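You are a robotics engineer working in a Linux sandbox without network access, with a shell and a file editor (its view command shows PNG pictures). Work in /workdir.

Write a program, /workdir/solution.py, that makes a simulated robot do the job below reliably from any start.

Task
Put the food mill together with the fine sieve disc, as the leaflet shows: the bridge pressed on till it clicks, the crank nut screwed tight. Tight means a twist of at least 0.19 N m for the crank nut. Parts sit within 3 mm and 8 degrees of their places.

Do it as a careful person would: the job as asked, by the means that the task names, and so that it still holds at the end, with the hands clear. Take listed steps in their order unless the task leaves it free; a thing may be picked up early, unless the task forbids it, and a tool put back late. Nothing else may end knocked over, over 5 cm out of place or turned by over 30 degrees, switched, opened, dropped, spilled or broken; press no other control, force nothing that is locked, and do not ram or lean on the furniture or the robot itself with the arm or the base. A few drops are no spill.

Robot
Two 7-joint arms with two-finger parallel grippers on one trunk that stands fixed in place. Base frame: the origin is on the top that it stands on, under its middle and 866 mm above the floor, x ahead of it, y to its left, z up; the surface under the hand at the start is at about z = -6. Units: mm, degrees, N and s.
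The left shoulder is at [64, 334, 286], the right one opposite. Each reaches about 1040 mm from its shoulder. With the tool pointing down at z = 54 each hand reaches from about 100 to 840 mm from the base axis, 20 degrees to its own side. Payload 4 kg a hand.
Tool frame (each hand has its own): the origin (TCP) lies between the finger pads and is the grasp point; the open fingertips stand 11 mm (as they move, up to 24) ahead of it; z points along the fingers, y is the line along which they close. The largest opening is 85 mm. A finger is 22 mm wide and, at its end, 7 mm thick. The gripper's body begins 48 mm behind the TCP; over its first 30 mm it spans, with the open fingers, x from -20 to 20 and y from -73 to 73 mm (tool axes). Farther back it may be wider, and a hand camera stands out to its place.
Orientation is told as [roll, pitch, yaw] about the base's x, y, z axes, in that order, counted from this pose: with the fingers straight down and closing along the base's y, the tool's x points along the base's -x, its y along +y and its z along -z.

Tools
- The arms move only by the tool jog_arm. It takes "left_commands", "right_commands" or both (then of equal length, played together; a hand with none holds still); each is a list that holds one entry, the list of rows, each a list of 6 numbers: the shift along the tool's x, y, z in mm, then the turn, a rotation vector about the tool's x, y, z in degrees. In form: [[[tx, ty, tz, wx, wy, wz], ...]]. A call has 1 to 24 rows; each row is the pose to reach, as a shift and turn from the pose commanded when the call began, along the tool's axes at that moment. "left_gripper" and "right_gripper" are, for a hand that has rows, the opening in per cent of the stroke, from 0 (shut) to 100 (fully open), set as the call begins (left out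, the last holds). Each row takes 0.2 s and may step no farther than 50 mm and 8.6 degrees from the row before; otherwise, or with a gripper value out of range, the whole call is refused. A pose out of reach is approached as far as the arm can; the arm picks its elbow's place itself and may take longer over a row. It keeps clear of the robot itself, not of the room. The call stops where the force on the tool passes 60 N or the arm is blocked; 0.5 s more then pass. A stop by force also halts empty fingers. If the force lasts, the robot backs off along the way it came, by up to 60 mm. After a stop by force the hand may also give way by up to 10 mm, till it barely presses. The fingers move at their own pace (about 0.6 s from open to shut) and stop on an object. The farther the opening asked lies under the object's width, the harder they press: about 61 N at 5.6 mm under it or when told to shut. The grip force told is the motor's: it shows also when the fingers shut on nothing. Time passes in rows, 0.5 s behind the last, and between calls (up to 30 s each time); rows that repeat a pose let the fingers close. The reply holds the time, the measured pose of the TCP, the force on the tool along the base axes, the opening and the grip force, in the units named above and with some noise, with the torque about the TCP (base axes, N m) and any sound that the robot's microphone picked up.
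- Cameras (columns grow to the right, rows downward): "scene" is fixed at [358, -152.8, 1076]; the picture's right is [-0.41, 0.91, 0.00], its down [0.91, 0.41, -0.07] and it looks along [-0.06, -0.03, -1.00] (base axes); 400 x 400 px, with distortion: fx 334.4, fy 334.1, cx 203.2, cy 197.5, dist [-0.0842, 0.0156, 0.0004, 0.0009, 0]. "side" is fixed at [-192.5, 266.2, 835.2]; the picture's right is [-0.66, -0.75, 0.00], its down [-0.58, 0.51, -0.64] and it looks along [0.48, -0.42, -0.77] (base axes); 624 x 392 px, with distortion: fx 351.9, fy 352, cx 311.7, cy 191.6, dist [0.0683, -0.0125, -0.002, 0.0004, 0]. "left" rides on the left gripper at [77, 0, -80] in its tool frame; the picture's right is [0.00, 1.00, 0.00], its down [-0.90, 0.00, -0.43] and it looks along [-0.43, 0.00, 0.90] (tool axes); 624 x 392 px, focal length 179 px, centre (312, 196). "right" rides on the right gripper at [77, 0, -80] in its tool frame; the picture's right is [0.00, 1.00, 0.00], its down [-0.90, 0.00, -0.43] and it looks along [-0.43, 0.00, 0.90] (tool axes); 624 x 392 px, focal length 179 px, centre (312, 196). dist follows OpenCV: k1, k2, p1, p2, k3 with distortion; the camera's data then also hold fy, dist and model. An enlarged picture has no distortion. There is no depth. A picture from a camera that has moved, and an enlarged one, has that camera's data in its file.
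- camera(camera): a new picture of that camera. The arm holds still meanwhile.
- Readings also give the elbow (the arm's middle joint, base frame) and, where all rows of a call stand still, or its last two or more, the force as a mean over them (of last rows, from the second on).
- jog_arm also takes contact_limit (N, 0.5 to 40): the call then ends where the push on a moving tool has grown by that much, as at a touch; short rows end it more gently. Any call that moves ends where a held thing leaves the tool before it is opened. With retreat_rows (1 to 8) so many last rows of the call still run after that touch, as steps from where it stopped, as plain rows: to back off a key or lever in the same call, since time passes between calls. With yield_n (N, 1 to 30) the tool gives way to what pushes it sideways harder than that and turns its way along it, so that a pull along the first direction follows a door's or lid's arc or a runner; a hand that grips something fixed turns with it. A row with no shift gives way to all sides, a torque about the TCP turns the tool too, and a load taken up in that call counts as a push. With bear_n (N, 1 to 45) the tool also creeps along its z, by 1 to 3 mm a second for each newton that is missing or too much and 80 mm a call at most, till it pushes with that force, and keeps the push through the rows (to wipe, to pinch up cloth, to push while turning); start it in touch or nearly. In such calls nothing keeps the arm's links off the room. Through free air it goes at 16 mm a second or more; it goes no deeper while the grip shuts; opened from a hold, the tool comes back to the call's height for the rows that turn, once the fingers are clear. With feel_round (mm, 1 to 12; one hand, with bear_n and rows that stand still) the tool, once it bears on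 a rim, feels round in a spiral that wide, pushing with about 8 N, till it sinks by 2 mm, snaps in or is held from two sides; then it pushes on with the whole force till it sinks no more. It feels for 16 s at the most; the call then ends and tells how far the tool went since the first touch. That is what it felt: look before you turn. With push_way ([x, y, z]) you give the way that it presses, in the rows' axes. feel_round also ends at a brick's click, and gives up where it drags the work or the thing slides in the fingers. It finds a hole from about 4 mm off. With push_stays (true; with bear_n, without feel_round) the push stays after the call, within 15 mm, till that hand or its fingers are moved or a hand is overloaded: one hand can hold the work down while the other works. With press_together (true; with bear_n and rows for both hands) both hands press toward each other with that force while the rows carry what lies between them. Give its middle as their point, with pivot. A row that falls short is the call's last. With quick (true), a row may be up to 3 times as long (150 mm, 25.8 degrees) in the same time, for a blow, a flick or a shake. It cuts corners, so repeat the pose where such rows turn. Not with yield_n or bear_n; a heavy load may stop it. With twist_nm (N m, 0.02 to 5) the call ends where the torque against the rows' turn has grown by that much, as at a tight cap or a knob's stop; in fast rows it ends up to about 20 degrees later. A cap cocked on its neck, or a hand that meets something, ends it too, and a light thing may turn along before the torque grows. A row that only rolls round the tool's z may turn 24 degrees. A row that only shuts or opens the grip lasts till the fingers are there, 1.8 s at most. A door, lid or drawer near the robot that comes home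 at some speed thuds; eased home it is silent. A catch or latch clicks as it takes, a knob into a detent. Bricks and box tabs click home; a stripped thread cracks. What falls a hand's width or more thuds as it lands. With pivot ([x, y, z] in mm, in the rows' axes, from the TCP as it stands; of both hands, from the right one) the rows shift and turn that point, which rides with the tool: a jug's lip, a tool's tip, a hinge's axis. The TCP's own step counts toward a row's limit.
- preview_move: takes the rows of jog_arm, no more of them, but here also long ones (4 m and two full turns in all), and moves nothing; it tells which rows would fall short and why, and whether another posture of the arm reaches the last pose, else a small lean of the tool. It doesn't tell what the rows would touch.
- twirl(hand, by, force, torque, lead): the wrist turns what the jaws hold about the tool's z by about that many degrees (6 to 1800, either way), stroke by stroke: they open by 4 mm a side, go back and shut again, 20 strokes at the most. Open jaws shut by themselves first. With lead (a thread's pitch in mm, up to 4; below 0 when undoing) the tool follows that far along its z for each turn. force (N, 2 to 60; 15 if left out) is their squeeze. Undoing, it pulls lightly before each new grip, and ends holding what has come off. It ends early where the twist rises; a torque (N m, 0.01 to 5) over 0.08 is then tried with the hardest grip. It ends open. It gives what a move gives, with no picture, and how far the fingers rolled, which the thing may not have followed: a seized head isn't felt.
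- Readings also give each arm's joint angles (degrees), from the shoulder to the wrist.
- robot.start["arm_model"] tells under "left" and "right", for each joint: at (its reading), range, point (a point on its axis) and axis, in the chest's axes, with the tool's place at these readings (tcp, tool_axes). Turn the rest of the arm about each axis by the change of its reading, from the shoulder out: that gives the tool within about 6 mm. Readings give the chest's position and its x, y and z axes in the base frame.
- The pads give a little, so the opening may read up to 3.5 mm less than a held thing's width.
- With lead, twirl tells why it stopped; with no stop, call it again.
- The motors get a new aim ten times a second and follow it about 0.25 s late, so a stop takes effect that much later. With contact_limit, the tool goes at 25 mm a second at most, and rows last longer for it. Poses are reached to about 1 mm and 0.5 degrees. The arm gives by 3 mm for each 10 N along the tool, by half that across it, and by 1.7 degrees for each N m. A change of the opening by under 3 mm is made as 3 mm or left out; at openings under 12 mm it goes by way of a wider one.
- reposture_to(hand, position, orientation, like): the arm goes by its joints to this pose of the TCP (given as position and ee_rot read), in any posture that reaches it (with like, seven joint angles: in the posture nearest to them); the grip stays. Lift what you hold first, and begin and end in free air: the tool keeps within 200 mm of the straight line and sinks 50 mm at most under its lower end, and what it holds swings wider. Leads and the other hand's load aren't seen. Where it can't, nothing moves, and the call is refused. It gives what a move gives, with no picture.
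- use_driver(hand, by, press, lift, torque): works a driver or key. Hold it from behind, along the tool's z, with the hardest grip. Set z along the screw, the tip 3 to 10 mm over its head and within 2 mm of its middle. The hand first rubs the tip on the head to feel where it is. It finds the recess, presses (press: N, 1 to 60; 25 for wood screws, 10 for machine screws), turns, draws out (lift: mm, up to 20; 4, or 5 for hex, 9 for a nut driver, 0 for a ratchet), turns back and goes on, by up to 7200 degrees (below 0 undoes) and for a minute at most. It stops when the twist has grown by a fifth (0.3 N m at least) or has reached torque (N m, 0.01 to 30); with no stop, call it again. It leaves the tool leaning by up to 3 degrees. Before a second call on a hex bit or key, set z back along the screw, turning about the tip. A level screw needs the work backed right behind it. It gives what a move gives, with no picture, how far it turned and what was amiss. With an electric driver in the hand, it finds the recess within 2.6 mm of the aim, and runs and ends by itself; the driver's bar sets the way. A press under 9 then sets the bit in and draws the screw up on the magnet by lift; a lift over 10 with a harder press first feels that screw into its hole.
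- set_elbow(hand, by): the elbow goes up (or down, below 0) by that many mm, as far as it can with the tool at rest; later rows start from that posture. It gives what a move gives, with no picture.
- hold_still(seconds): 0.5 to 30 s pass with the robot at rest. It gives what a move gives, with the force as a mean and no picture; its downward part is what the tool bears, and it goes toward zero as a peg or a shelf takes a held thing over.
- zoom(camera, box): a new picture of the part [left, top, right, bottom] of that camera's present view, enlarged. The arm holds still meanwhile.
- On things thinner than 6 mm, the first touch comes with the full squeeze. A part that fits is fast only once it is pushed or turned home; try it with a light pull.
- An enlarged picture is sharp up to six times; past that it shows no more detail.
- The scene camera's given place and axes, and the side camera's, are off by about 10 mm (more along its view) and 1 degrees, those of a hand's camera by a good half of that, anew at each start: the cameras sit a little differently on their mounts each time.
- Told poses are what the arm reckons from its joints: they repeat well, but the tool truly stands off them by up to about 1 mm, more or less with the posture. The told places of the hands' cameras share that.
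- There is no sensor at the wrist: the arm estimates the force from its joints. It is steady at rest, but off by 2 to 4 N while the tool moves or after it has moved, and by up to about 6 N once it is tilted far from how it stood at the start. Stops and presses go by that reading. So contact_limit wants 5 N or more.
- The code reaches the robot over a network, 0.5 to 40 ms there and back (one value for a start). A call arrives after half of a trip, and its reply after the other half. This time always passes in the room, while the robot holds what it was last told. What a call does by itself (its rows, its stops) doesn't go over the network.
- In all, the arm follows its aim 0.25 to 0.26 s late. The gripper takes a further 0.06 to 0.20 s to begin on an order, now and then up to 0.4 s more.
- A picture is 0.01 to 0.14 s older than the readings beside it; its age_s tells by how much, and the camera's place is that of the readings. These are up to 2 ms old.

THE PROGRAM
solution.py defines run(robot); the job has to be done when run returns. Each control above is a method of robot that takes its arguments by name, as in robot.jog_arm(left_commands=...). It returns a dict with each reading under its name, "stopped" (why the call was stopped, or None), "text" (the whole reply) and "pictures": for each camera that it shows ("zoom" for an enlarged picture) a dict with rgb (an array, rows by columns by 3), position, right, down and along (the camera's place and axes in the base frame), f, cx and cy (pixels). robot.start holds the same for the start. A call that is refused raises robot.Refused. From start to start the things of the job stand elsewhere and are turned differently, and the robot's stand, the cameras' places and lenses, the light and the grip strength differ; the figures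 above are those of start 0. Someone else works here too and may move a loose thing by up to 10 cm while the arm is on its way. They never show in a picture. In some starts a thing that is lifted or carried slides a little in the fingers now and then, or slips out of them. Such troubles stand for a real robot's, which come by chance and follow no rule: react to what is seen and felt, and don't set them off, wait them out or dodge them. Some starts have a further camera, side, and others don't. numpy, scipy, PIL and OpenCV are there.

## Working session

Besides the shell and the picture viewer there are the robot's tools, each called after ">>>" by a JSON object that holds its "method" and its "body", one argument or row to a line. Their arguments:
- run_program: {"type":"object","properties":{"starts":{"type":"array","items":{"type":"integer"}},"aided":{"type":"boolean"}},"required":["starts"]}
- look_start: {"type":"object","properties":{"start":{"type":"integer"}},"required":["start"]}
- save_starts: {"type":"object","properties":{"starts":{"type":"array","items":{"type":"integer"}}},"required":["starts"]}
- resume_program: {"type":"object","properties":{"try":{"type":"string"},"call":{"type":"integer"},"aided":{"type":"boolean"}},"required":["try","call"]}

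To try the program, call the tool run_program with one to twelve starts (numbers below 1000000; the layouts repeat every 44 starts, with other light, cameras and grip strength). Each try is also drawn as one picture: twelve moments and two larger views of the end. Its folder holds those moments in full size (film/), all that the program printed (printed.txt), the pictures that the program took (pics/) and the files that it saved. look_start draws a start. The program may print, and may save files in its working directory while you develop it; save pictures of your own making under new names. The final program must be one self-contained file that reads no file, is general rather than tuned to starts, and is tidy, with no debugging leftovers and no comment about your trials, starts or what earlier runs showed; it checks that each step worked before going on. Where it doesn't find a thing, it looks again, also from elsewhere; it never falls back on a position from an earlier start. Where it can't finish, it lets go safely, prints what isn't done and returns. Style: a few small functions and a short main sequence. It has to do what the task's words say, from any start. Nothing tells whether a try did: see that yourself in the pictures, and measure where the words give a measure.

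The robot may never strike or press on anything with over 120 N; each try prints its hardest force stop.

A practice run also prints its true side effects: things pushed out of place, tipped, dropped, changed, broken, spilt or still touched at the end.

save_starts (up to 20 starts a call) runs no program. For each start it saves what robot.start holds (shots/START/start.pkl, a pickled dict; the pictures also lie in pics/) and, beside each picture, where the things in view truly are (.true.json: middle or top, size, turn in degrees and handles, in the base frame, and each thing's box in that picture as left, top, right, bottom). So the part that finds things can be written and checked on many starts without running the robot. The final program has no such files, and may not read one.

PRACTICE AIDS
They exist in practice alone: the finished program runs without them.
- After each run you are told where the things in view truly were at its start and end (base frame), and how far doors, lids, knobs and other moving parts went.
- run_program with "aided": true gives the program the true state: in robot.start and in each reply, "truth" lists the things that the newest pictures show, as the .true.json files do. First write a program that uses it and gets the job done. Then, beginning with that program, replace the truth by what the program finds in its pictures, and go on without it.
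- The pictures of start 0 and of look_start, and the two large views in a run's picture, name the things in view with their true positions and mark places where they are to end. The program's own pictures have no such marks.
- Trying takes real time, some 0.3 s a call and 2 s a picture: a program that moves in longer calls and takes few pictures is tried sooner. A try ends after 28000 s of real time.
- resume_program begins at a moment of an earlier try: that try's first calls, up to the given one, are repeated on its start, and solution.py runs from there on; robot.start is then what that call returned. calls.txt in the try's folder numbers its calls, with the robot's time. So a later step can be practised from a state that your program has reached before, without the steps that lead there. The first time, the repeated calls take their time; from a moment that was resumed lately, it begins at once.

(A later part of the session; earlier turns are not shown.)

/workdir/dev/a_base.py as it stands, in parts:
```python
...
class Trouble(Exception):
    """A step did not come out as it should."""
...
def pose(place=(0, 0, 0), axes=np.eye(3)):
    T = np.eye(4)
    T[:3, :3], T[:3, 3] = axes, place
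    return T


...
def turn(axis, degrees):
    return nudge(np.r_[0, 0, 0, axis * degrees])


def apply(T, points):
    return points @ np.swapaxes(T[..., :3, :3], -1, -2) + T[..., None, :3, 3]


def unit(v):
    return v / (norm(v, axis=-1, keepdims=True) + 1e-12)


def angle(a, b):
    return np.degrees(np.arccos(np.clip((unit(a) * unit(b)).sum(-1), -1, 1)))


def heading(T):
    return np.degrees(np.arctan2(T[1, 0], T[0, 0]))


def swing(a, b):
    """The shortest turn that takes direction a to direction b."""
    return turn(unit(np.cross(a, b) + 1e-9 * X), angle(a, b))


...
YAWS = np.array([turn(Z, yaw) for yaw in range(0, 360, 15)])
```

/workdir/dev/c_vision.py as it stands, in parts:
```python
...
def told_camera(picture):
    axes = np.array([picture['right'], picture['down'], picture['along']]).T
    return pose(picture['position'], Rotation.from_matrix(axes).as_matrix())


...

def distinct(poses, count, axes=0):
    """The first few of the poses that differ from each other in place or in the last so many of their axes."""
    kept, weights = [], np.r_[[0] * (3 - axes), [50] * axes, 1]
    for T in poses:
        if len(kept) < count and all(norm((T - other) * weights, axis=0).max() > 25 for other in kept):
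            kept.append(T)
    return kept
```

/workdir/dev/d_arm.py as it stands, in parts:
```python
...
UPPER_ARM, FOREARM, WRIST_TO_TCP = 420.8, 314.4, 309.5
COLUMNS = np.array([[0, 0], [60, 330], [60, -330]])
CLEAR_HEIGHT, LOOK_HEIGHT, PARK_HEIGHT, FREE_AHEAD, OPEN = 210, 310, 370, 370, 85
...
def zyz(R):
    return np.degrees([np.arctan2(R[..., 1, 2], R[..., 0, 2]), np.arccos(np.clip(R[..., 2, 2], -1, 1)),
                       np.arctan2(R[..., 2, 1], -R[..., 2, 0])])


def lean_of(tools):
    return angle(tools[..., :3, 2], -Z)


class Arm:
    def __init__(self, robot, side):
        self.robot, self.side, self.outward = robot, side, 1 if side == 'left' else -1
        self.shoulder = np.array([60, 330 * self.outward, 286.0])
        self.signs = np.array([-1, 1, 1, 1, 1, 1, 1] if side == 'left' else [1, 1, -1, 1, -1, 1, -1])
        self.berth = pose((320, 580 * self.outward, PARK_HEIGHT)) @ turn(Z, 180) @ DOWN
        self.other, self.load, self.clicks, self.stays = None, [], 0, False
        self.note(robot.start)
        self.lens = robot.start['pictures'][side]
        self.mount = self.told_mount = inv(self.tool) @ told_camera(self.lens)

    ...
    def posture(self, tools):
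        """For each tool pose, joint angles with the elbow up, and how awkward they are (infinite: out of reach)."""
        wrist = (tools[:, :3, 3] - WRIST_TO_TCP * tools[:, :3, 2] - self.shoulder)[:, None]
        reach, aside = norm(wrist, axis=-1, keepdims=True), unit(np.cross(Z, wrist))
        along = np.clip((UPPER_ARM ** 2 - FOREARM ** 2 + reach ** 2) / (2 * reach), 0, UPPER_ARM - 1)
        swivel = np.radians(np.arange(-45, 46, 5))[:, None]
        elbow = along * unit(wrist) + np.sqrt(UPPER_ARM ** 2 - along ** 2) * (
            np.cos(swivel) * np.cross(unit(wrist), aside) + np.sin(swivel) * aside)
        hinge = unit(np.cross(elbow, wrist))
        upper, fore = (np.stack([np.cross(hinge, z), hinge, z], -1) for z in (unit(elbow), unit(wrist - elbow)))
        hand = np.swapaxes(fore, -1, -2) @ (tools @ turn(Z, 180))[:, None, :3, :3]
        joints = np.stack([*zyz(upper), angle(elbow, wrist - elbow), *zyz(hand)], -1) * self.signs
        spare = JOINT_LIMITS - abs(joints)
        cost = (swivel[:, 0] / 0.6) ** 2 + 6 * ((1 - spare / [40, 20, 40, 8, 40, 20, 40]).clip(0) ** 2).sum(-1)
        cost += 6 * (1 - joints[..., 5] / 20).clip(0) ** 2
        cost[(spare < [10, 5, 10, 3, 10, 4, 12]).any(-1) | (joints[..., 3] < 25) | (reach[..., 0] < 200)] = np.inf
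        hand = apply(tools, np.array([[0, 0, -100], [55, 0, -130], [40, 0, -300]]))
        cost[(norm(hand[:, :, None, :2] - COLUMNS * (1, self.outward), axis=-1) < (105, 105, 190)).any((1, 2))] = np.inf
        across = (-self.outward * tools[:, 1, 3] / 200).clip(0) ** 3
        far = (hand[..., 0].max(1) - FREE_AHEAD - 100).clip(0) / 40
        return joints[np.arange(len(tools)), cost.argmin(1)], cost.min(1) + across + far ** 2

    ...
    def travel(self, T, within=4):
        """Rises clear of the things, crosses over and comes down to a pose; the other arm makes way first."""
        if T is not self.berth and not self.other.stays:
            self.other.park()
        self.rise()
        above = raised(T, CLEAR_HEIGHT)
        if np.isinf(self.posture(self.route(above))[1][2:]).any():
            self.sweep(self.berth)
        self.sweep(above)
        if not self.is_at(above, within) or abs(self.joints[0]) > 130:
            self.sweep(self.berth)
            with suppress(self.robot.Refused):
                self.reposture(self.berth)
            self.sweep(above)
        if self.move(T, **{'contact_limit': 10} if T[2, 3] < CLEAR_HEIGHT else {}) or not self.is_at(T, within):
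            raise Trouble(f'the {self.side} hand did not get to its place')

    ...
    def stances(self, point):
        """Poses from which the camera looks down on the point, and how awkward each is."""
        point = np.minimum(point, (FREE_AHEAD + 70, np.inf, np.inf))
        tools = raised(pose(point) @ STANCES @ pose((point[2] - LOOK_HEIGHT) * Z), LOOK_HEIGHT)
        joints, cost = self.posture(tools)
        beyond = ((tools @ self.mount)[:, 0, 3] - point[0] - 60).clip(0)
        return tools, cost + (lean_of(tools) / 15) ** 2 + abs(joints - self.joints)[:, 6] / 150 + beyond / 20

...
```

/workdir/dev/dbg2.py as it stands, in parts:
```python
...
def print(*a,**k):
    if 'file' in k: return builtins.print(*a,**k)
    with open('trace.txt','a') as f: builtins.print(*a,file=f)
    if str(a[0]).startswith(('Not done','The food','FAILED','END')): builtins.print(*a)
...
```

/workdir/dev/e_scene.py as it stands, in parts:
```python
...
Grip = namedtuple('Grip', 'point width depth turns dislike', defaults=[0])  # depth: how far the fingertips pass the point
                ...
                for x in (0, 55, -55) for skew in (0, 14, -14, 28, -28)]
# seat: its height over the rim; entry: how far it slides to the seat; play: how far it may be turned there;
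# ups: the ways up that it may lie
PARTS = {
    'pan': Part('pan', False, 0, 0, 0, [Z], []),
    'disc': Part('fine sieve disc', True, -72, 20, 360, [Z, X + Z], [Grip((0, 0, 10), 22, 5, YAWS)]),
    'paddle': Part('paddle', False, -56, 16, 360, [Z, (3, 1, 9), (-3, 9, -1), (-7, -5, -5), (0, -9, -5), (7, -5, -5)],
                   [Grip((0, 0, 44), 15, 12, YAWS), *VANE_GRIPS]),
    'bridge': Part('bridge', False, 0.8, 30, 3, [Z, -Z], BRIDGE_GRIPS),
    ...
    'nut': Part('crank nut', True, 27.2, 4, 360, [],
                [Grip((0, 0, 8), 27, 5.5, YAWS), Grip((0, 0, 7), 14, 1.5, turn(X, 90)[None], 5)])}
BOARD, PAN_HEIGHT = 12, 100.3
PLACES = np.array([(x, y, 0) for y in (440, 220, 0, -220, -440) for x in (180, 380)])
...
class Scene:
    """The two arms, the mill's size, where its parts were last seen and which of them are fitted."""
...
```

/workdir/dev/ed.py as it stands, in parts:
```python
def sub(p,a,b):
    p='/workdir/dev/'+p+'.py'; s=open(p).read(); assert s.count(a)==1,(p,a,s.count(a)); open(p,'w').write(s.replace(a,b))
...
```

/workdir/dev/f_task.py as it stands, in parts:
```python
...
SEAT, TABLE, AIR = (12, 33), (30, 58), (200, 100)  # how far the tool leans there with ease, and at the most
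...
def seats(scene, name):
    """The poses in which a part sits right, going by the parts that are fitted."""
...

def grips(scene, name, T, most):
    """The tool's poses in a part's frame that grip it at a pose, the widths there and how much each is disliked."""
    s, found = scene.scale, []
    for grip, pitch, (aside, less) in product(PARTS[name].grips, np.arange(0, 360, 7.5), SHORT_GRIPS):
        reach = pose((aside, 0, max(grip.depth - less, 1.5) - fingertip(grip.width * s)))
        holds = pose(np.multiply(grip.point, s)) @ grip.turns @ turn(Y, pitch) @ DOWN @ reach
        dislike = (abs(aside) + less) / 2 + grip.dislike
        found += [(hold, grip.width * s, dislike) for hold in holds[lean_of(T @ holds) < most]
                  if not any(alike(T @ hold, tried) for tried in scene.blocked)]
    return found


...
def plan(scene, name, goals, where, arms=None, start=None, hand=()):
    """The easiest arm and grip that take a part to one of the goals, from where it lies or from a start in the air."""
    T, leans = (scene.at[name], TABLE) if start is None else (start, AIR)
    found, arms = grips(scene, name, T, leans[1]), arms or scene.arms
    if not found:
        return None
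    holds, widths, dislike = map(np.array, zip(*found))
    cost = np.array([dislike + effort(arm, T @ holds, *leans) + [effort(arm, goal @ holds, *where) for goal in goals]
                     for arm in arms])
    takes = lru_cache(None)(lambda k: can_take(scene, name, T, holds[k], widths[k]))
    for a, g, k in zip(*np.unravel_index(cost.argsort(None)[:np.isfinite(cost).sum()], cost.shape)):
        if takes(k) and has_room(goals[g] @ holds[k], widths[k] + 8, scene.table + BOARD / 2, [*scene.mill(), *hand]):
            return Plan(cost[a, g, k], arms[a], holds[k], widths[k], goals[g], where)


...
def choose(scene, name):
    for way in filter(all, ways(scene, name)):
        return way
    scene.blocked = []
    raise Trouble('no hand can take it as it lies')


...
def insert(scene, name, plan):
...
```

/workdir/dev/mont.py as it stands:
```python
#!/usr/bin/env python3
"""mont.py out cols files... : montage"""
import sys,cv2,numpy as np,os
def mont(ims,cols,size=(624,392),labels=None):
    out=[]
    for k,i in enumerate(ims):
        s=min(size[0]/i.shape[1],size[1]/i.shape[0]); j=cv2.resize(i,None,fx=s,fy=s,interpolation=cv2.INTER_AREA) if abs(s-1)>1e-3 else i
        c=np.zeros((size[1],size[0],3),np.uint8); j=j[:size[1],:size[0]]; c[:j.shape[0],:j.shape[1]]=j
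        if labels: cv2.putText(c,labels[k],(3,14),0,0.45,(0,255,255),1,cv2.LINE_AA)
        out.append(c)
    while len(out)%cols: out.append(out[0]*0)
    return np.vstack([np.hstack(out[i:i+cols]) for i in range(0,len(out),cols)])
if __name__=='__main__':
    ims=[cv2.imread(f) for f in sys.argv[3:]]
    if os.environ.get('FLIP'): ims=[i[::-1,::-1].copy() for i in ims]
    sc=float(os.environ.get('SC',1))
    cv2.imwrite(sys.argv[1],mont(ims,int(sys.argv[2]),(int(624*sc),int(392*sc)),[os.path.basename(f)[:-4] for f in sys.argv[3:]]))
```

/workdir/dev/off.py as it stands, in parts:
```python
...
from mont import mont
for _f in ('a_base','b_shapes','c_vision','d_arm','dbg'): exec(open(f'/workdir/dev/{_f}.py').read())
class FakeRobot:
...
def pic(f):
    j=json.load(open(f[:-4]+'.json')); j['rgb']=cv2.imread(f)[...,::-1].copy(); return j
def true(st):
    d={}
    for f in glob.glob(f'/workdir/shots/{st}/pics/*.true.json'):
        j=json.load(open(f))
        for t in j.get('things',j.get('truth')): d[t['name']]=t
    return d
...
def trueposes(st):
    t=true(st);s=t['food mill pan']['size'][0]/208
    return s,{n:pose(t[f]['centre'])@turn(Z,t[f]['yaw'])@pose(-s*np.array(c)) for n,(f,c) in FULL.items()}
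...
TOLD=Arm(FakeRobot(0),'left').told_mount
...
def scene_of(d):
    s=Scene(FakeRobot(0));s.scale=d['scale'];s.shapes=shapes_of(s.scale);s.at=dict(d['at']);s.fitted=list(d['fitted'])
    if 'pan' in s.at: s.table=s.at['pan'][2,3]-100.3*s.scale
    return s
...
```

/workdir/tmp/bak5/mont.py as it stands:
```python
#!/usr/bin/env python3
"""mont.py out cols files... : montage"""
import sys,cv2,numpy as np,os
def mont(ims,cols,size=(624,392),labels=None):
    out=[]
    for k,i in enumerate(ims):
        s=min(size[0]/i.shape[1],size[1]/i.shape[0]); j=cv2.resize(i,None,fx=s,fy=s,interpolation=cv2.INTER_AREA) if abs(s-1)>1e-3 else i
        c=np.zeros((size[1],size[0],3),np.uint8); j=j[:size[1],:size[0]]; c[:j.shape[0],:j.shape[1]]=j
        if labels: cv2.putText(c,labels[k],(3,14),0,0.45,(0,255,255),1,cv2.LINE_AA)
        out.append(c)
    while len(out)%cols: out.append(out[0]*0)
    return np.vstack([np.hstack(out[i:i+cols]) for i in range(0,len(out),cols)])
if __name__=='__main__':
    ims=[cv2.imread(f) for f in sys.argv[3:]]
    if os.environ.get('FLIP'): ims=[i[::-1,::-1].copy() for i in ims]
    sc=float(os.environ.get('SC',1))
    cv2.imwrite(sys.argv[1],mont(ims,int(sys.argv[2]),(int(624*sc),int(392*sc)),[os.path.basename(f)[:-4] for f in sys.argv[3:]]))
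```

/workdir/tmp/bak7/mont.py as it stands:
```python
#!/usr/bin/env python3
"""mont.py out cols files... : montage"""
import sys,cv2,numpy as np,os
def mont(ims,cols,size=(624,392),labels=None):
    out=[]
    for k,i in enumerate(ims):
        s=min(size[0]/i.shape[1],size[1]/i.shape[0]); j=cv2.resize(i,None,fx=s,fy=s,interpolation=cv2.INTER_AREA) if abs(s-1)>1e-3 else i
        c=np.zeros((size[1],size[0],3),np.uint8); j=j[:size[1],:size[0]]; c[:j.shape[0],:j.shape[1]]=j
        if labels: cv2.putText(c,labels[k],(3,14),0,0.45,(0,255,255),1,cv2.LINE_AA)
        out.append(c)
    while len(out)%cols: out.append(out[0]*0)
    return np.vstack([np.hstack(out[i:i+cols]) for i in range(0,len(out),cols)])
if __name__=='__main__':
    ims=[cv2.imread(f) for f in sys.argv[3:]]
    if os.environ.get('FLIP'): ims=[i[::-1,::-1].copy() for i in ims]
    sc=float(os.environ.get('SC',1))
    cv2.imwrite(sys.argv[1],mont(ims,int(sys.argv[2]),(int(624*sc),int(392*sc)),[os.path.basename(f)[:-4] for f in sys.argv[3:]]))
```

```bash
cd /workdir && grep -av "joints allow" runs/044_start113/trace.txt | cut -c1-260 | tail -22; cat dev/lg.py
```

```text
   fit [ 1008 #57] review pan 0.92 [398.4  91.8  96.6] up[-0. -0.] h-104.2 d [ 0.   0.  -0.3 -0.   0.   0. ]
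   fit [ 1008 #57] review crank 0.80 [399.   91.9 106.5] up[-3.7  2.2] h90.1 d [ 0.1 -0.6  0.5 -3.7  2.2  0.1]
[ 1008 #57] STEP cold True
[ 1028 #67] measure nut True [0.79, 0.68, 0.76]
   fit [ 1062 #73] review pan 0.92 [398.3  91.9  96.6] up[-0. -0.] h-104.3 d [-0.1 -0.1 -0.  -0.   0.  -0.1]
   fit [ 1062 #73] review crank 0.75 [398.6  91.7 106.2] up[-1.8  2.2] h90.6 d [-0.3  0.3 -0.2  1.9  0.   0.6]
[ 1062 #73] plan nut True ('left', array([ 0. ,  0. , 28.1]), 'lean 19/0 cost 1.7', '[ 110.2 -113.4    0.9] up[-19.    1.3] h-94.0', '->', '[398.1  92.1 123.4] up[0. 0.] h-104.3')
   fit [ 1078 #78] still_there nut 0.77 [ 110.2 -113.4    1.2] up[-19.    1.3] h-94.7 d [ 0.1  0.1  0.3 -0.   0.  -0.8]
   fit [ 1090 #86] check_load nut 0.89 [ 109.4 -113.5   30.9] up[-19.5   0.6] h-96.2 d [-0.4 -0.2  0.   0.3  0.9 -2.8]
[ 1090 #86] picked nut 27.5 of 26.6 slid [-0.4 -0.2  0.   0.3  0.9 -2.8]
   fit [ 1097 #90] still_there pan 0.87 [398.3  91.7  96.6] up[-0. -0.] h-103.4 d [0.2 0.1 0.1 0.  0.  0.9]
   fit [ 1097 #91] check_load nut 0.87 [398.5  90.8 182.9] up[-0.1  2.6] h-105.2 d [ 0.9  1.2  1.5  0.5 -2.6 -0.8]
   fit [ 1102 #93] check_load nut 0.88 [397.2  93.1 138.2] up[1.7 0.3] h-105.0 d [-0.1 -1.4 -1.4 -1.3 -0.7 -1.4]
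   fit [ 1102 #94] still_there pan 0.90 [398.4  91.8  96.7] up[-0.1  0. ] h-104.1 d [-0.1 -0.   0.   0.1 -0.  -0.6]
[ 1109 #98] lowered 1.3 off [ 0.6  0.1  1.3  0.1 -0.3  0.1] F [0.8 0.8 0.2]
   fit [ 1121 #107] review pan 0.92 [398.5  92.2  96.6] up[-0.  0.] h-104.1 d [-0.4  0.1 -0.  -0.  -0.  -0. ]
   fit [ 1121 #107] review crank 0.74 [398.7  92.9 105.4] up[-3.5  1.3] h90.0 d [ 1.   0.1 -0.8 -1.7 -0.9 -0.9]
   fit [ 1121 #107] review nut 0.81 [398.4  93.3 124.9] up[-0.5 -2.1] h-106.6 d [-1.3 -0.1  1.4 -0.2  2.2 -2.5]
[ 1121 #107] STEP put on the crank nut True
[ 1129 #109] STEP take the hands away True
The food mill is put together.
cpu 52
#!/usr/bin/env python3
"""lg.py RUN side from to : compact call log"""
import sys,re
run,side=sys.argv[1:3];a,b=(int(sys.argv[3]),int(sys.argv[4])) if len(sys.argv)>3 else (0,99999)
for l in open(f'/workdir/runs/{run}/log.txt'):
    n=int(l.split()[0][1:]);head,*rest=l.strip().split(' | ')
    if not a<=n<=b or side not in head or 'zoom' in head: continue
    d=dict(x.split(': ',1) for x in rest if ': ' in x)
    ex=[x[:90] for x in rest if not x.startswith(('left_','right_','time_s')) and 'joints allow' not in x]
    j=[round(v) for v in eval(d[side+'_joint angles'])]
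    print(re.sub(r"left_|right_|'|commands: |\.0\b|jog_arm ","",head)[:95].replace(', ',','),'>',d['time_s'],d[side+'_position'].replace(' ',''),[round(v) for v in eval(d[side+'_ee_rot'])],'F',d[side+'_contact_force'].replace(' ',''),'w',d[side+'_grip_width'],*([j] if 'J' in sys.argv else []),*ex)
```

```bash
cd /workdir && cat > tmp/b2.py <<'E'
exec(open('/workdir/dev/off.py').read())
sc=Scene(FakeRobot(0))
for k in (803,806,810,813,818):
    p=pic(f'/workdir/runs/039_start113/pics/{k}_zoom.png'); T=told_camera(p)@inv(TOLD); print(k,T[:3,3],T[:3,2],heading(T),p.get('of',p.get('camera')),[a.posture(T[None]) for a in sc.arms])
for arm in sc.arms:
    tools,cost=arm.stances(np.array([110.,-113,10])); eyes=(tools@arm.mount)[:,:3,3]
    for _ in range(4):
        k=cost.argmin();T=tools[k];print(arm.side,T[:3,3],T[:3,2],heading(T).round(),cost[k].round(1),arm.posture(T[None])[0], 'wrist',T[:3,3]-309*T[:3,2])
        cost+=12*(1-norm(eyes-eyes[k],axis=1)/230).clip(0)
E
python3 tmp/b2.py; grep -ah "out of reach" runs/0[23]*/trace.txt | grep -av "#[0-9]\]" | cut -c1-230 | tail -20
```

```text
803 [ 319.59 -235.37  311.89] [-0.01  0.01 -1.  ] 74.87289777694637 None [(array([[  66.8 ,   48.52,    5.88,   31.21,   -4.61,  100.79, -138.6 ]]), array([1.92])), (array([[-115.02,    4.8 , -138.38,  109.1 ,    2.89,   74.66,   50.65]]), array([0.06]))]
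806 [ 325.8  -314.44  312.31] [ 0.    0.26 -0.97] -59.44318750284359 None [(array([[ 72.96,  64.4 ,  46.27,   7.92, -36.86, 123.7 ,  -3.36]]), array([inf])), (array([[121.34,   4.88, 138.77, 111.12, -17.96,  77.87, -38.02]]), array([0.07]))]
810 [ 245.57 -241.25  312.28] [ 0.26 -0.   -0.97] -164.46012215915914 None [(array([[100.42,  47.  ,  57.49,  51.18, -25.67,  88.92, 106.68]]), array([inf])), (array([[ -83.53,   30.37, -153.62,  124.8 ,   27.9 ,   79.64,  117.86]]), array([2.34]))]
813 [ 112.96 -112.31  311.85] [ 0.  0. -1.] -134.69224792690713 None [(array([[126.05,  35.5 ,  76.71,  82.28, -34.29,  88.74,  83.36]]), array([inf])), (array([[ -46.87,   16.75, -138.89,  115.43,   11.28,   77.47,  129.61]]), array([0.4]))]
818 [107.77 -29.55 311.24] [-0.   -0.26 -0.97] 74.38594943999925 None [(array([[ -39.99,    3.96, -123.8 ,  109.93,    1.69,   57.44, -159.05]]), array([2.19])), (array([[82.7 , 11.2 ,  0.  , 95.15,  1.7 , 88.51, -8.09]]), array([0.]))]
left [ 110. -113.  310.] [ 0. -0. -1.] 150.0 0.2 [[ 83.56  19.14   0.    82.61   0.    78.25 126.44]] wrist [ 110. -113.  619.]
left [ 187.65 -113.    310.  ] [-0.26  0.   -0.97] -105.0 5.1 [[ 64.88  25.35   0.    75.16 -13.58  86.1   41.84]] wrist [ 267.62 -113.    608.47]
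left [ -40. -113.  310.] [ 0.5  -0.   -0.87] -163.0 6.2 [[119.9   29.27   0.    74.54  25.7   92.02  42.39]] wrist [-194.5 -113.   577.6]
left [110.  37. 310.] [-0.   -0.5  -0.87] 107.0 6.2 [[ -43.07   31.16 -146.04  129.7    30.64   49.92  138.05]] wrist [110.  191.5 577.6]
right [ 110. -113.  310.] [-0.  0. -1.] -45.0 0.6 [[ -46.24   16.78 -138.87  115.79   11.23   77.25 -141.37]] wrist [ 110. -113.  619.]
right [110.   -35.35 310.  ] [-0.   -0.26 -0.97] 74.0 2.0 [[82.4  10.55  0.   96.22  1.96 88.1  -7.72]] wrist [110.    44.62 608.47]
right [  32.35 -113.    310.  ] [ 0.26 -0.   -0.97] 164.0 2.4 [[  -6.54   12.54 -134.35  115.26   20.62   83.9    31.67]] wrist [ -47.62 -113.    608.47]
right [   3.93 -219.07  310.  ] [ 0.35  0.35 -0.87] -101.0 7.1 [[-59.44  25.49 145.05 128.09  14.48  82.57 100.28]] wrist [-105.31 -328.31  577.6 ]
   >>> [ 2524 #838] jog_arm  right hand out of reach, approached as far as the arm can: row 11 (row 11: the arm would meet the other arm; short by 8.0 mm and 1.0 degrees)
   >>> [ 2546 #843] jog_arm  right hand out of reach, approached as far as the arm can: row 11 (row 11: the arm would meet the other arm; short by 9.0 mm and 2.0 degrees)
   >>> [ 2548 #844] jog_arm  right hand out of reach, approached as far as the arm can: row 1 (row 1: the arm would meet the other arm; short by 9.0 mm and 1.0 degrees)
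   >>> [ 3004 #951] jog_arm  right hand out of reach, approached as far as the arm can: row 11 (row 11: the arm would meet the other arm; short by 9.0 mm and 2.0 degrees)
   >>> [ 3025 #956] jog_arm  right hand out of reach, approached as far as the arm can: row 11 (row 11: the arm would meet the other arm; short by 7.0 mm and 1.0 degrees)
   >>> [ 3028 #957] jog_arm  right hand out of reach, approached as far as the arm can: row 1 (row 1: the arm would meet the other arm; short by 8.0 mm and 1.0 degrees)
   >>> [ 3483 #1065] jog_arm  right hand out of reach, approached as far as the arm can: row 11 (row 11: the arm would meet the other arm; short by 9.0 mm and 2.0 degrees)
   >>> [ 3504 #1070] jog_arm  right hand out of reach, approached as far as the arm can: row 11 (row 11: the arm would meet the other arm; short by 7.0 mm and 1.0 degrees)
   >>> [ 3507 #1071] jog_arm  right hand out of reach, approached as far as the arm can: row 1 (row 1: the arm would meet the other arm; short by 7.0 mm and 1.0 degrees)
   >>> [ 3955 #1178] jog_arm  right hand out of reach, approached as far as the arm can: row 10 (row 10: the arm would meet the other arm; short by 7.0 mm and 1.0 degrees)
   >>> [ 3976 #1183] jog_arm  right hand out of reach, approached as far as the arm can: row 11 (row 11: the arm would meet the other arm; short by 8.0 mm and 1.0 degrees)
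   >>> [ 3978 #1184] jog_arm  right hand out of reach, approached as far as the arm can: row 1 (row 1: the arm would meet the other arm; short by 7.0 mm and 1.0 degrees)
   >>> [ 3499 #1446] jog_arm  right hand out of reach, approached as far as the arm can: row 14 (row 14: the arm would meet the robot's body; short by 19.0 mm and 3.0 degrees)
   >>> [ 3524 #1451] jog_arm  right hand out of reach, approached as far as the arm can: row 14 (row 14: the arm would meet the robot's body; short by 10.0 mm and 1.0 degrees)
   >>> [ 3561 #1463] jog_arm  right hand out of reach, approached as far as the arm can: row 14 (row 14: the arm would meet the robot's body; short by 19.0 mm and 1.0 degrees)
   >>> [ 3586 #1468] jog_arm  right hand out of reach, approached as far as the arm can: row 14 (row 14: the arm would meet the robot's body; short by 19.0 mm and 1.0 degrees)
   >>> [ 3848 #1539] jog_arm  right hand out of reach, approached as far as the arm can: row 8 (row 8: joint 1 at its end (1 is at the shoulder); short by 36.0 mm and 4.0 degrees)
   >>> [  860 #356] jog_arm  right hand out of reach, approached as far as the arm can: row 7 (row 7: the arm would meet the robot's body; short by 7.0 mm and 0.0 degrees)
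   >>> [  725 #315] jog_arm  left hand out of reach, approached as far as the arm can: row 9 (row 9: joint 1, 6 at its end (1 is at the shoulder); short by 5.0 mm and 3.0 degrees)
   >>> [  943 #389] jog_arm  right hand out of reach, approached as far as the arm can: row 3 (row 3: joint 1, 7 at its end (1 is at the shoulder); short by 28.0 mm and 0.0 degrees)
```

```bash
cd /workdir && ls runs/039_start113/film runs/039_start92/film; python3 - <<'E'
import cv2,glob,numpy as np
g=sorted(glob.glob('/workdir/runs/039_start113/film/*.png'));a=cv2.imread(g[9]);print(a.shape)
g=sorted(glob.glob('/workdir/runs/039_start92/film/*.png'));b=cv2.imread(g[11])
c=cv2.imread('/workdir/runs/039_start92/film.png');print(c.shape)
cv2.imwrite('/workdir/tmp/a.png',c[int(c.shape[0]*0.58):])
E
```

```text
runs/039_start113/film:
00_0s.png
01_38s.png
02_107s.png
03_189s.png
04_294s.png
05_426s.png
06_712s.png
07_987s.png
08_1295s.png
09_1530s.png
10_1792s.png
11_2007s.png

runs/039_start92/film:
00_0s.png
01_38s.png
02_106s.png
03_188s.png
04_264s.png
05_430s.png
06_688s.png
07_948s.png
08_1238s.png
09_1467s.png
10_1732s.png
11_1951s.png
(400, 640, 3)
(1000, 1280, 3)
```

View /workdir/tmp/a.png

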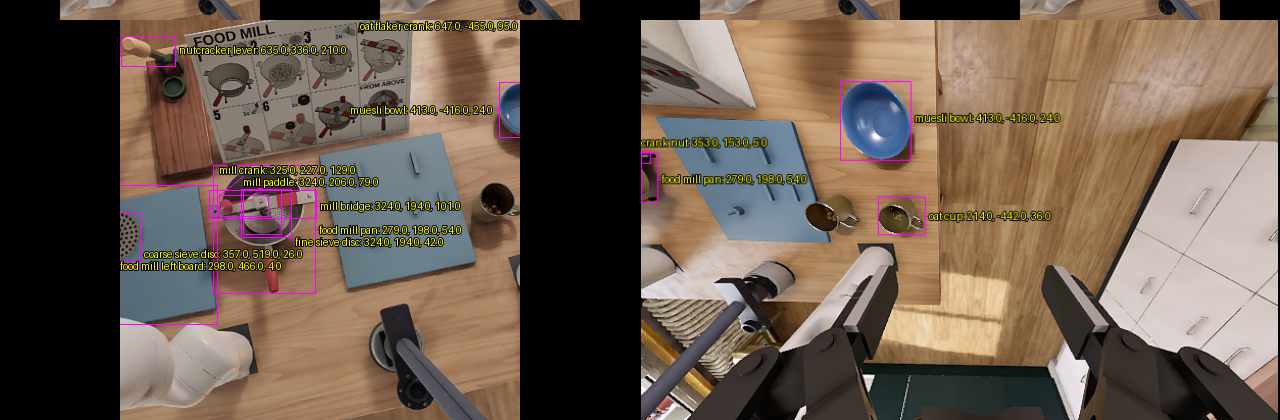

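```bash
cd /workdir && cat > tmp/b3.py <<'E'
exec(open('/workdir/dev/off.py').read())
ims=[];L=[]
P=np.array([353,153,5.])
for f in sorted(glob.glob('/workdir/runs/039_start92/pics/*_zoom.png'))[60:]:
    p=pic(f);C=told_camera(p);q=apply(inv(C),P[None])[0];c=q[:2]/q[2]*p['f']+(p['cx'],p['cy'])
    d=C[:3,3]-P; out=unit(P[:2]-(324,194))
    sl=np.degrees(np.arctan2(d[:2]@out,d[2]))
    if 0<c[0]<624 and 0<c[1]<392 and sl>8:
        h=50*p['f']/q[2];k=110/h
        im=cv2.warpAffine(p['rgb'][...,::-1].copy(),np.array([[k,0,110-k*c[0]],[0,k,110-k*c[1]]]),(220,220),flags=cv2.INTER_CUBIC)
        ims.append(np.uint8(255*(im/255.)**.7));L.append(f[-12:-9]+' %.0f'%sl)
print(len(ims));cv2.imwrite('/workdir/tmp/a.png',mont(ims[:14],7,(220,220),L))
E
python3 tmp/b3.py
```

```text
10
```

View /workdir/tmp/a.png

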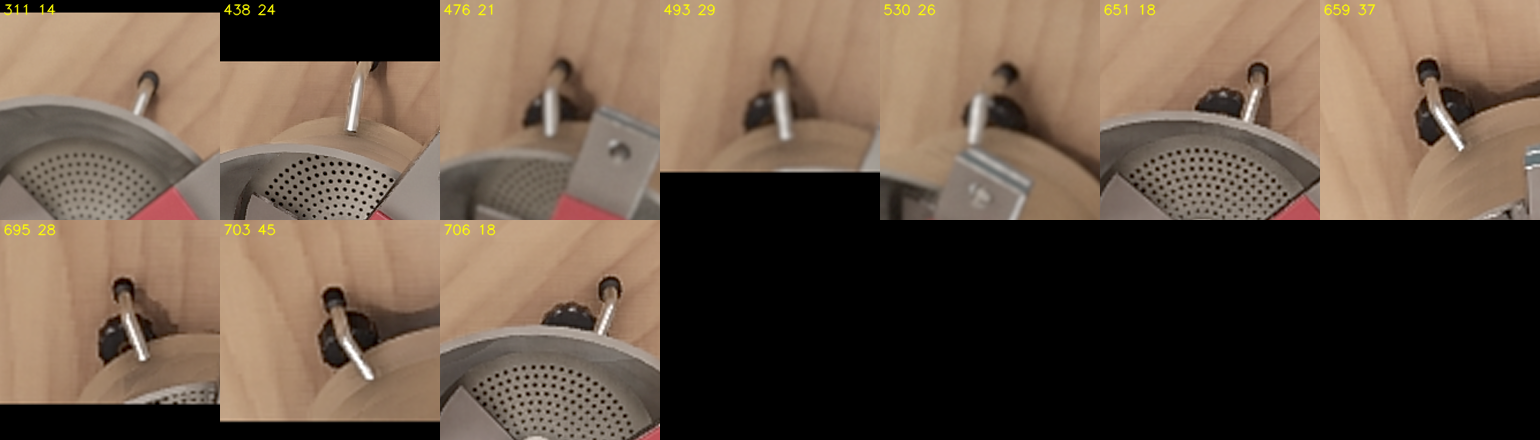

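```bash
cd /workdir && for f in runs/0[23]*/trace.txt; do awk -v f=$(basename $(dirname $f)) '/calibrate left True/{pan=$0; sub(/.*\] \[/,"[",pan); sub(/ up.*/,"",pan)} /TROUBLE it slipped/{w=1; s=$0; sub(/TROUBLE it slipped out of the fingers/,"",s); gsub(/.run., |.attempt., |.put_on., |.<module>., |, .jog., ._n., .note.|'"'"'/,"",s); printf "\n%s %s ",f,s} w&&/ plan |STEP.*False/{t=$0; sub(/.* plan /,"",t); sub(/\(.*cost [0-9.]*., /,"",t); sub(/.->.*/,"",t); printf "%s",t; w=0}' $f; done | sed 's/  */ /g' | cut -c1-190; echo; ls runs | grep -c start; for r in runs/0[23]*; do grep -aq "STEP find the pan True" $r/trace.txt 2>/dev/null && echo -n "$(basename $r) "; done
```

```text
027_start48 [ 557 #288] [pick, move] crank True ('left', array([ 0. , -0. , 24.4]), 'lean 0/0', '[324.2 194.5 107.4] up[0. 0.] h68.3')
027_start48 [ 588 #306] [pick, move] crank True ('left', array([ 0. , -0. , 24.4]), 'lean 1/0', '[324.2 194.5 107.4] up[0. 0.] h68.3')
027_start48 [ 624 #327] [insert, hover, travel, sweep] [ 1082 #560] STEP put on the crank False
028_start37 [ 181 #89] [insert, hover, travel, rise, move] disc True ('left', array([-2.7, 0. , 30.6]), 'lean 8/8', '[406.5 141.5 22.6] up[0. 0.] h85.9')
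028_start37 [ 213 #108] [insert, hover, travel, rise, move] disc True ('left', array([-2.6, 0.7, 30.6]), 'lean 7/8', '[406.5 141.5 22.6] up[0. 0.] h130.9')
028_start39 [ 284 #135] [insert, hover, travel, rise, move] paddle True ('right', array([ 0. , 0. , 54.1]), 'lean 3/0', '[255.5 88.6 39.6] up[0. 0.] h-15.0')
028_start48 [ 277 #132] [insert, hover, travel, rise, move] 
031_start37 [ 533 #283] [insert, hover, travel, rise, move] bridge True ('left', array([-0. , 0. , 18.7]), 'lean 4/0', '[406.5 141.3 92.7] up[0. 0.] h-94.2')
035_start61 [ 637 #263] [insert, hover, travel, sweep] crank False '[ 425.6 -152.8 17.4] up[ 0.96 -0.25 0.12] h-104.7', 
035_start65 [ 890 #469] [pick, lift, move] paddle True '[275. -75. 17.6] up[-0.8 1.5] h-58.6', 
035_start83 [ 422 #178] [insert, hover, travel, rise, move] bridge True '[ 381.4 -198.2 19.7] up[ 2.3 -0.2] h88.0', 
035_start83 [ 684 #293] [pick, lift, move] nut False '[ 116.5 -211.4 7. ] up[-0.99 0.1 0.02] h-95.7', 
037_start105 [ 1127 #382] [insert, hover, travel, sweep] bridge True '[ 493.9 -168.8 10. ] up[-7.7 -3.7] h116.5', 
037_start79 [ 560 #230] [insert, hover, travel, rise, move] crank False '[ 207.7 -340.1 10.1] up[-0.51 -0.86 -0.03] h-30.8', 
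037_start79 [ 775 #320] [set_down, move] crank True '[ 301.9 -285.4 1.3] up[ 0.1 -0.9] h-138.3', 

69
027_start44 027_start48 027_start51 027_start57 028_start37 028_start39 028_start48 028_start51 032_start13 032_start20 032_start35 035_start61 035_start62 035_start65 035_start83 037_start105 037_start109 037_start79 037_start84 037_start95 037_start96 
```

```bash
cd /workdir && ls runs/039_start92/pics/*.png | sed 's/.*pics.//; s/_zoom.png//' | awk '$1>400 && $1<480' | tr '\n' ' '; SC=0.5 FLIP=1 python3 dev/mont.py tmp/a.png 6 $(ls runs/039_start92/pics/*.png | awk -F/ '{n=substr($NF,1,3)+0} n>385 && n<465'); cat runs/039_start92/pics/438_zoom.json | tr -d ' \n' | cut -c1-400; cat tmp/drop.py
```

```text
403 411 423 426 430 434 438 446 454 463 466 470 473 476 {"position":[362.2,-27.4,345.2],"right":[-0.8709,-0.4282,-0.241],"down":[-0.4419,0.4678,0.7654],"along":[-0.215,0.7731,-0.5967],"f":657.1,"cx":290.0,"cy":370.0,"age_s":0.028}
DROPS=dict(disc=0,paddle=0,bridge=2,crank=4,nut=4); RNG=np.random.default_rng(); _insert=insert
def insert(scene,name,plan):
    if not DROPS[name]: return _insert(scene,name,plan)
    DROPS[name]-=1; arm=plan.arm; far=RNG.random()<.3
    arm.move(raised(arm.tool,210 if far else RNG.uniform(120,200)),step=20)
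    d=(scene.at['pan']-arm.tool)[:3,3]*(1,1,0)
    arm.move(pose(d*RNG.uniform(.1,.45) if far else np.r_[RNG.normal(0,6,2),0])@arm.tool)
    print('DROP: ',name,arm.tool[:3,3]); arm.load=[]; arm.grip(arm.gap+4); raise Trouble('dropped for the test')
attempt.__defaults__=(9,)
```

View /workdir/tmp/a.png

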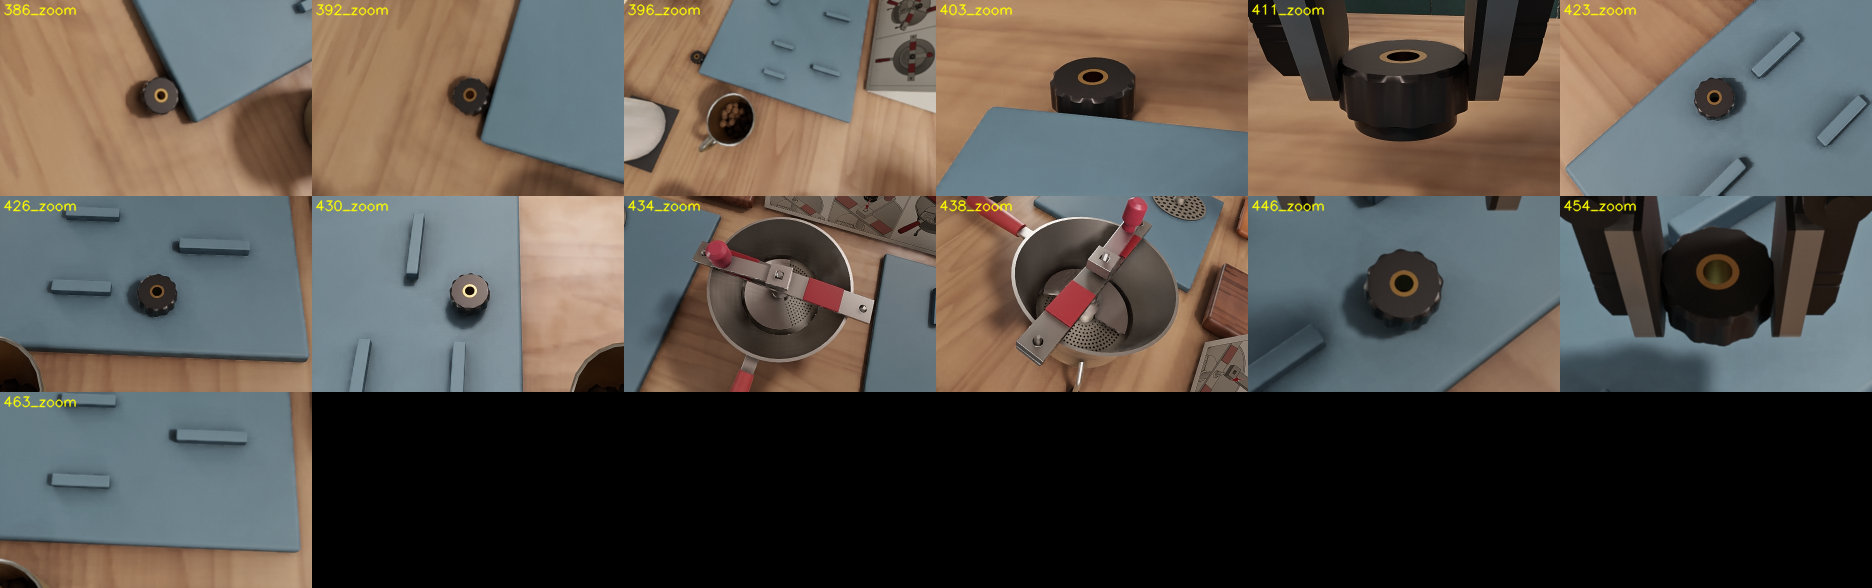

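```bash
cd /workdir && nproc && cat dev/ed.py && python3 - <<'E'
import sys; sys.path.insert(0,'dev')
from ed import *
sub('d_arm','self.other, self.load, self.clicks, self.stays = None, [], 0, False','self.other, self.load, self.missed, self.clicks, self.stays = None, [], [], 0, False')
sub('d_arm','''        return joints[np.arange(len(tools)), cost.argmin(1)], cost.min(1) + across + far ** 2''','''        missed = sum(30 * (gulf(tools, T, 3) < 40) for T in self.missed)
        return joints[np.arange(len(tools)), cost.argmin(1)], cost.min(1) + across + far ** 2 + missed''')
sub('d_arm','''            raise Trouble(f'the {self.side} hand did not get to its place')''','''            self.missed.append(T)
            raise Trouble(f'the {self.side} hand did not get to its place')''')
sub('d_arm','COLUMNS = np.array([[0, 0], [60, 330], [60, -330]])','COLUMNS = np.array([[-60, 0], [0, 0], [60, 330], [60, -330]])')
sub('d_arm','< (105, 105, 190)','< (140, 105, 105, 190)')
sub('c_vision','''def distinct(poses, count, axes=0):
    """The first few of the poses that differ from each other in place or in the last so many of their axes."""
    kept, weights = [], np.r_[[0] * (3 - axes), [50] * axes, 1]
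    for T in poses:
        if len(kept) < count and all(norm((T - other) * weights, axis=0).max() > 25 for other in kept):''','''def gulf(poses, T, axes):
    """How far poses differ from T in place or in the last so many of their axes; a degree counts about like a mm."""
    return norm((poses - T) * np.r_[[0] * (3 - axes), [50] * axes, 1], axis=-2).max(-1)


def distinct(poses, count, axes=0):
    """The first few of the poses that differ from each other."""
    kept = []
    for T in poses:
        if len(kept) < count and all(gulf(other, T, axes) > 25 for other in kept):''')
sub('e_scene','''# seat: its height''','''NUT_GRIPS = [Grip((0, 0, 8), 27 + abs(skew) / 20, 5.5, YAWS @ turn(X, skew), abs(skew)) for skew in (0, 22, -22)]
# seat: its height''')
sub('e_scene',''' [],
                [Grip((0, 0, 8), 27, 5.5, YAWS), Grip((0, 0, 7), 14, 1.5, turn(X, 90)[None], 5)])}''',''' [], [*NUT_GRIPS, Grip((0, 0, 7), 14, 1.5, turn(X, 90)[None], 5)])}''')
sub('f_task','''def grips(scene, name, T, most):''','''def grips(scene, name, T, most, where):''')
sub('f_task','''    s, found = scene.scale, []
    for grip, pitch, (aside, less) in product(PARTS[name].grips, np''','''    s, found, kinds = scene.scale, [], [grip for grip in PARTS[name].grips if where != SEAT or grip.dislike < 20]
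    for grip, pitch, (aside, less) in product(kinds, np''')
sub('f_task','grips(scene, name, T, leans[1])','grips(scene, name, T, leans[1], where)')
E
cat > tmp/p4.py <<'E'
# offline nut plans at the board's edge, random leans
import os; os.environ['OMP_NUM_THREADS']=os.environ['OPENBLAS_NUM_THREADS']='1'
exec(open('/workdir/dev/off.py').read())
class V:
  wood=0
  def sample(self,_,p): return (abs(apply(inv(BT),p.reshape(-1,3))[:,:2])>BS/2).any(-1).reshape(p.shape[:-1])
def free_spot(scene,name): return np.r_[300,BT[1,3],scene.table+6]
def one(a):
    global BT,BS
    st,tilt,yaw=a
    s,P=trueposes(st);sc=scene_of(dict(scale=s,at=P,fitted=['pan']));sc.views=[V()];t0=time.time()
    t=true(st);b=t['food mill right board'];BT=pose((*b['centre'][:2],0))@turn(Z,b['yaw']);BS=np.array(b['size'][:2])
    for name in ('disc','paddle','bridge','crank'): sc.at[name]=seats(sc,name)[0];sc.fitted.append(name)
    p=(inv(BT)@np.r_[t['crank nut']['centre'],1])[:2]; k=(abs(p)-BS/2).argmax(); out=np.eye(3)[k]*np.sign(p[k]); p[k]=BS[k]/2*np.sign(p[k])
    E=BT@pose((*p,sc.table))@swing(X,out+1e-6*Y)   # x outward
    sh=sc.shapes['nut'];R=turn(Z,yaw)@turn(Y,tilt)
    c=apply(R,sh.corners); c[:,2]-=(lo:=c[:,2].min()); pts=apply(R,np.r_[sh.corners,sh.points]);pts[:,2]-=lo
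    dx=-pts[pts[:,2]<12*s,0].min()+.3
    sc.at['nut']=E@pose((dx,0,-lo))@R; sc.at['nut']=sc.at['nut']@turn(Z,90-zyz(sc.at['nut'])[2])
    try: r='+'.join('%s%.0f/%.0f%s%s'%(p.arm.side[0],lean_of(sc.at['nut']@p.grip),lean_of(p.goal@p.grip),'F'*int(p.width<20)+'S'*int(p.width>27.5*s),'' if p.where==SEAT else '>%.0f'%angle(p.goal[:3,2],Z)) for p in choose(sc,'nut'))
    except Trouble: r='NONE'
    return '%d,%d:%s(%.0f)'%(tilt,yaw,r,time.time()-t0)
from multiprocessing import Pool
cases=eval(os.environ.get('CASES','[(t,y) for t in (45,60,90) for y in (-60,-40,-20,20,40,60)]'))
with Pool(os.cpu_count()) as P:
    for st in map(int,sys.argv[1:]): print(st,*P.map(one,[(st,*c) for c in cases],1),flush=True)
E
time python3 tmp/p4.py 38 25
```

```text
2
def sub(p,a,b):
    p='/workdir/dev/'+p+'.py'; s=open(p).read(); assert s.count(a)==1,(p,a,s.count(a)); open(p,'w').write(s.replace(a,b))
def swap(p,a,b,new):
    """replace from the text a up to (not including) the text b"""
    p='/workdir/dev/'+p+'.py'; s=open(p).read(); i=s.index(a); j=s.index(b,i+1) if b else len(s); open(p,'w').write(s[:i]+new+s[j:])
38 45,-60:r19/21S>20(12) 45,-40:r19/21S>20(11) 45,-20:r23/30(1) 45,20:l14/33>20(11) 45,40:r54/37S>20(10) 45,60:r42/50S>20(10) 60,-60:NONE(11) 60,-40:r23/24S>20(7) 60,-20:r26/43>20(8) 60,20:r20/56>20(7) 60,40:r20/56>20(7) 60,60:r20/56>20(7) 90,-60:NONE(6) 90,-40:l14/14S>90(3) 90,-20:r47/47>90(3) 90,20:r21/21>90(3) 90,40:r21/21>90(3) 90,60:r21/21>90(3)
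25 45,-60:r12/37>0(5) 45,-40:l8/37>0(5) 45,-20:l17/30(1) 45,20:l38/8(1) 45,40:l31/15(1) 45,60:l17/30(1) 60,-60:r12/29S>20(8) 60,-40:l8/32>20(8) 60,-20:l8/32>20(8) 60,20:l8/52>0(4) 60,40:l39/23(0) 60,60:l12/29S>20(8) 90,-60:l8/8F>90(3) 90,-40:l8/8>90(4) 90,-20:l8/8>90(4) 90,20:l55/18S>20(3) 90,40:r55/18S>20(2) 90,60:r21/21>90(3)
real	1m39.665s
user	2m46.835s
sys	0m25.471s
```

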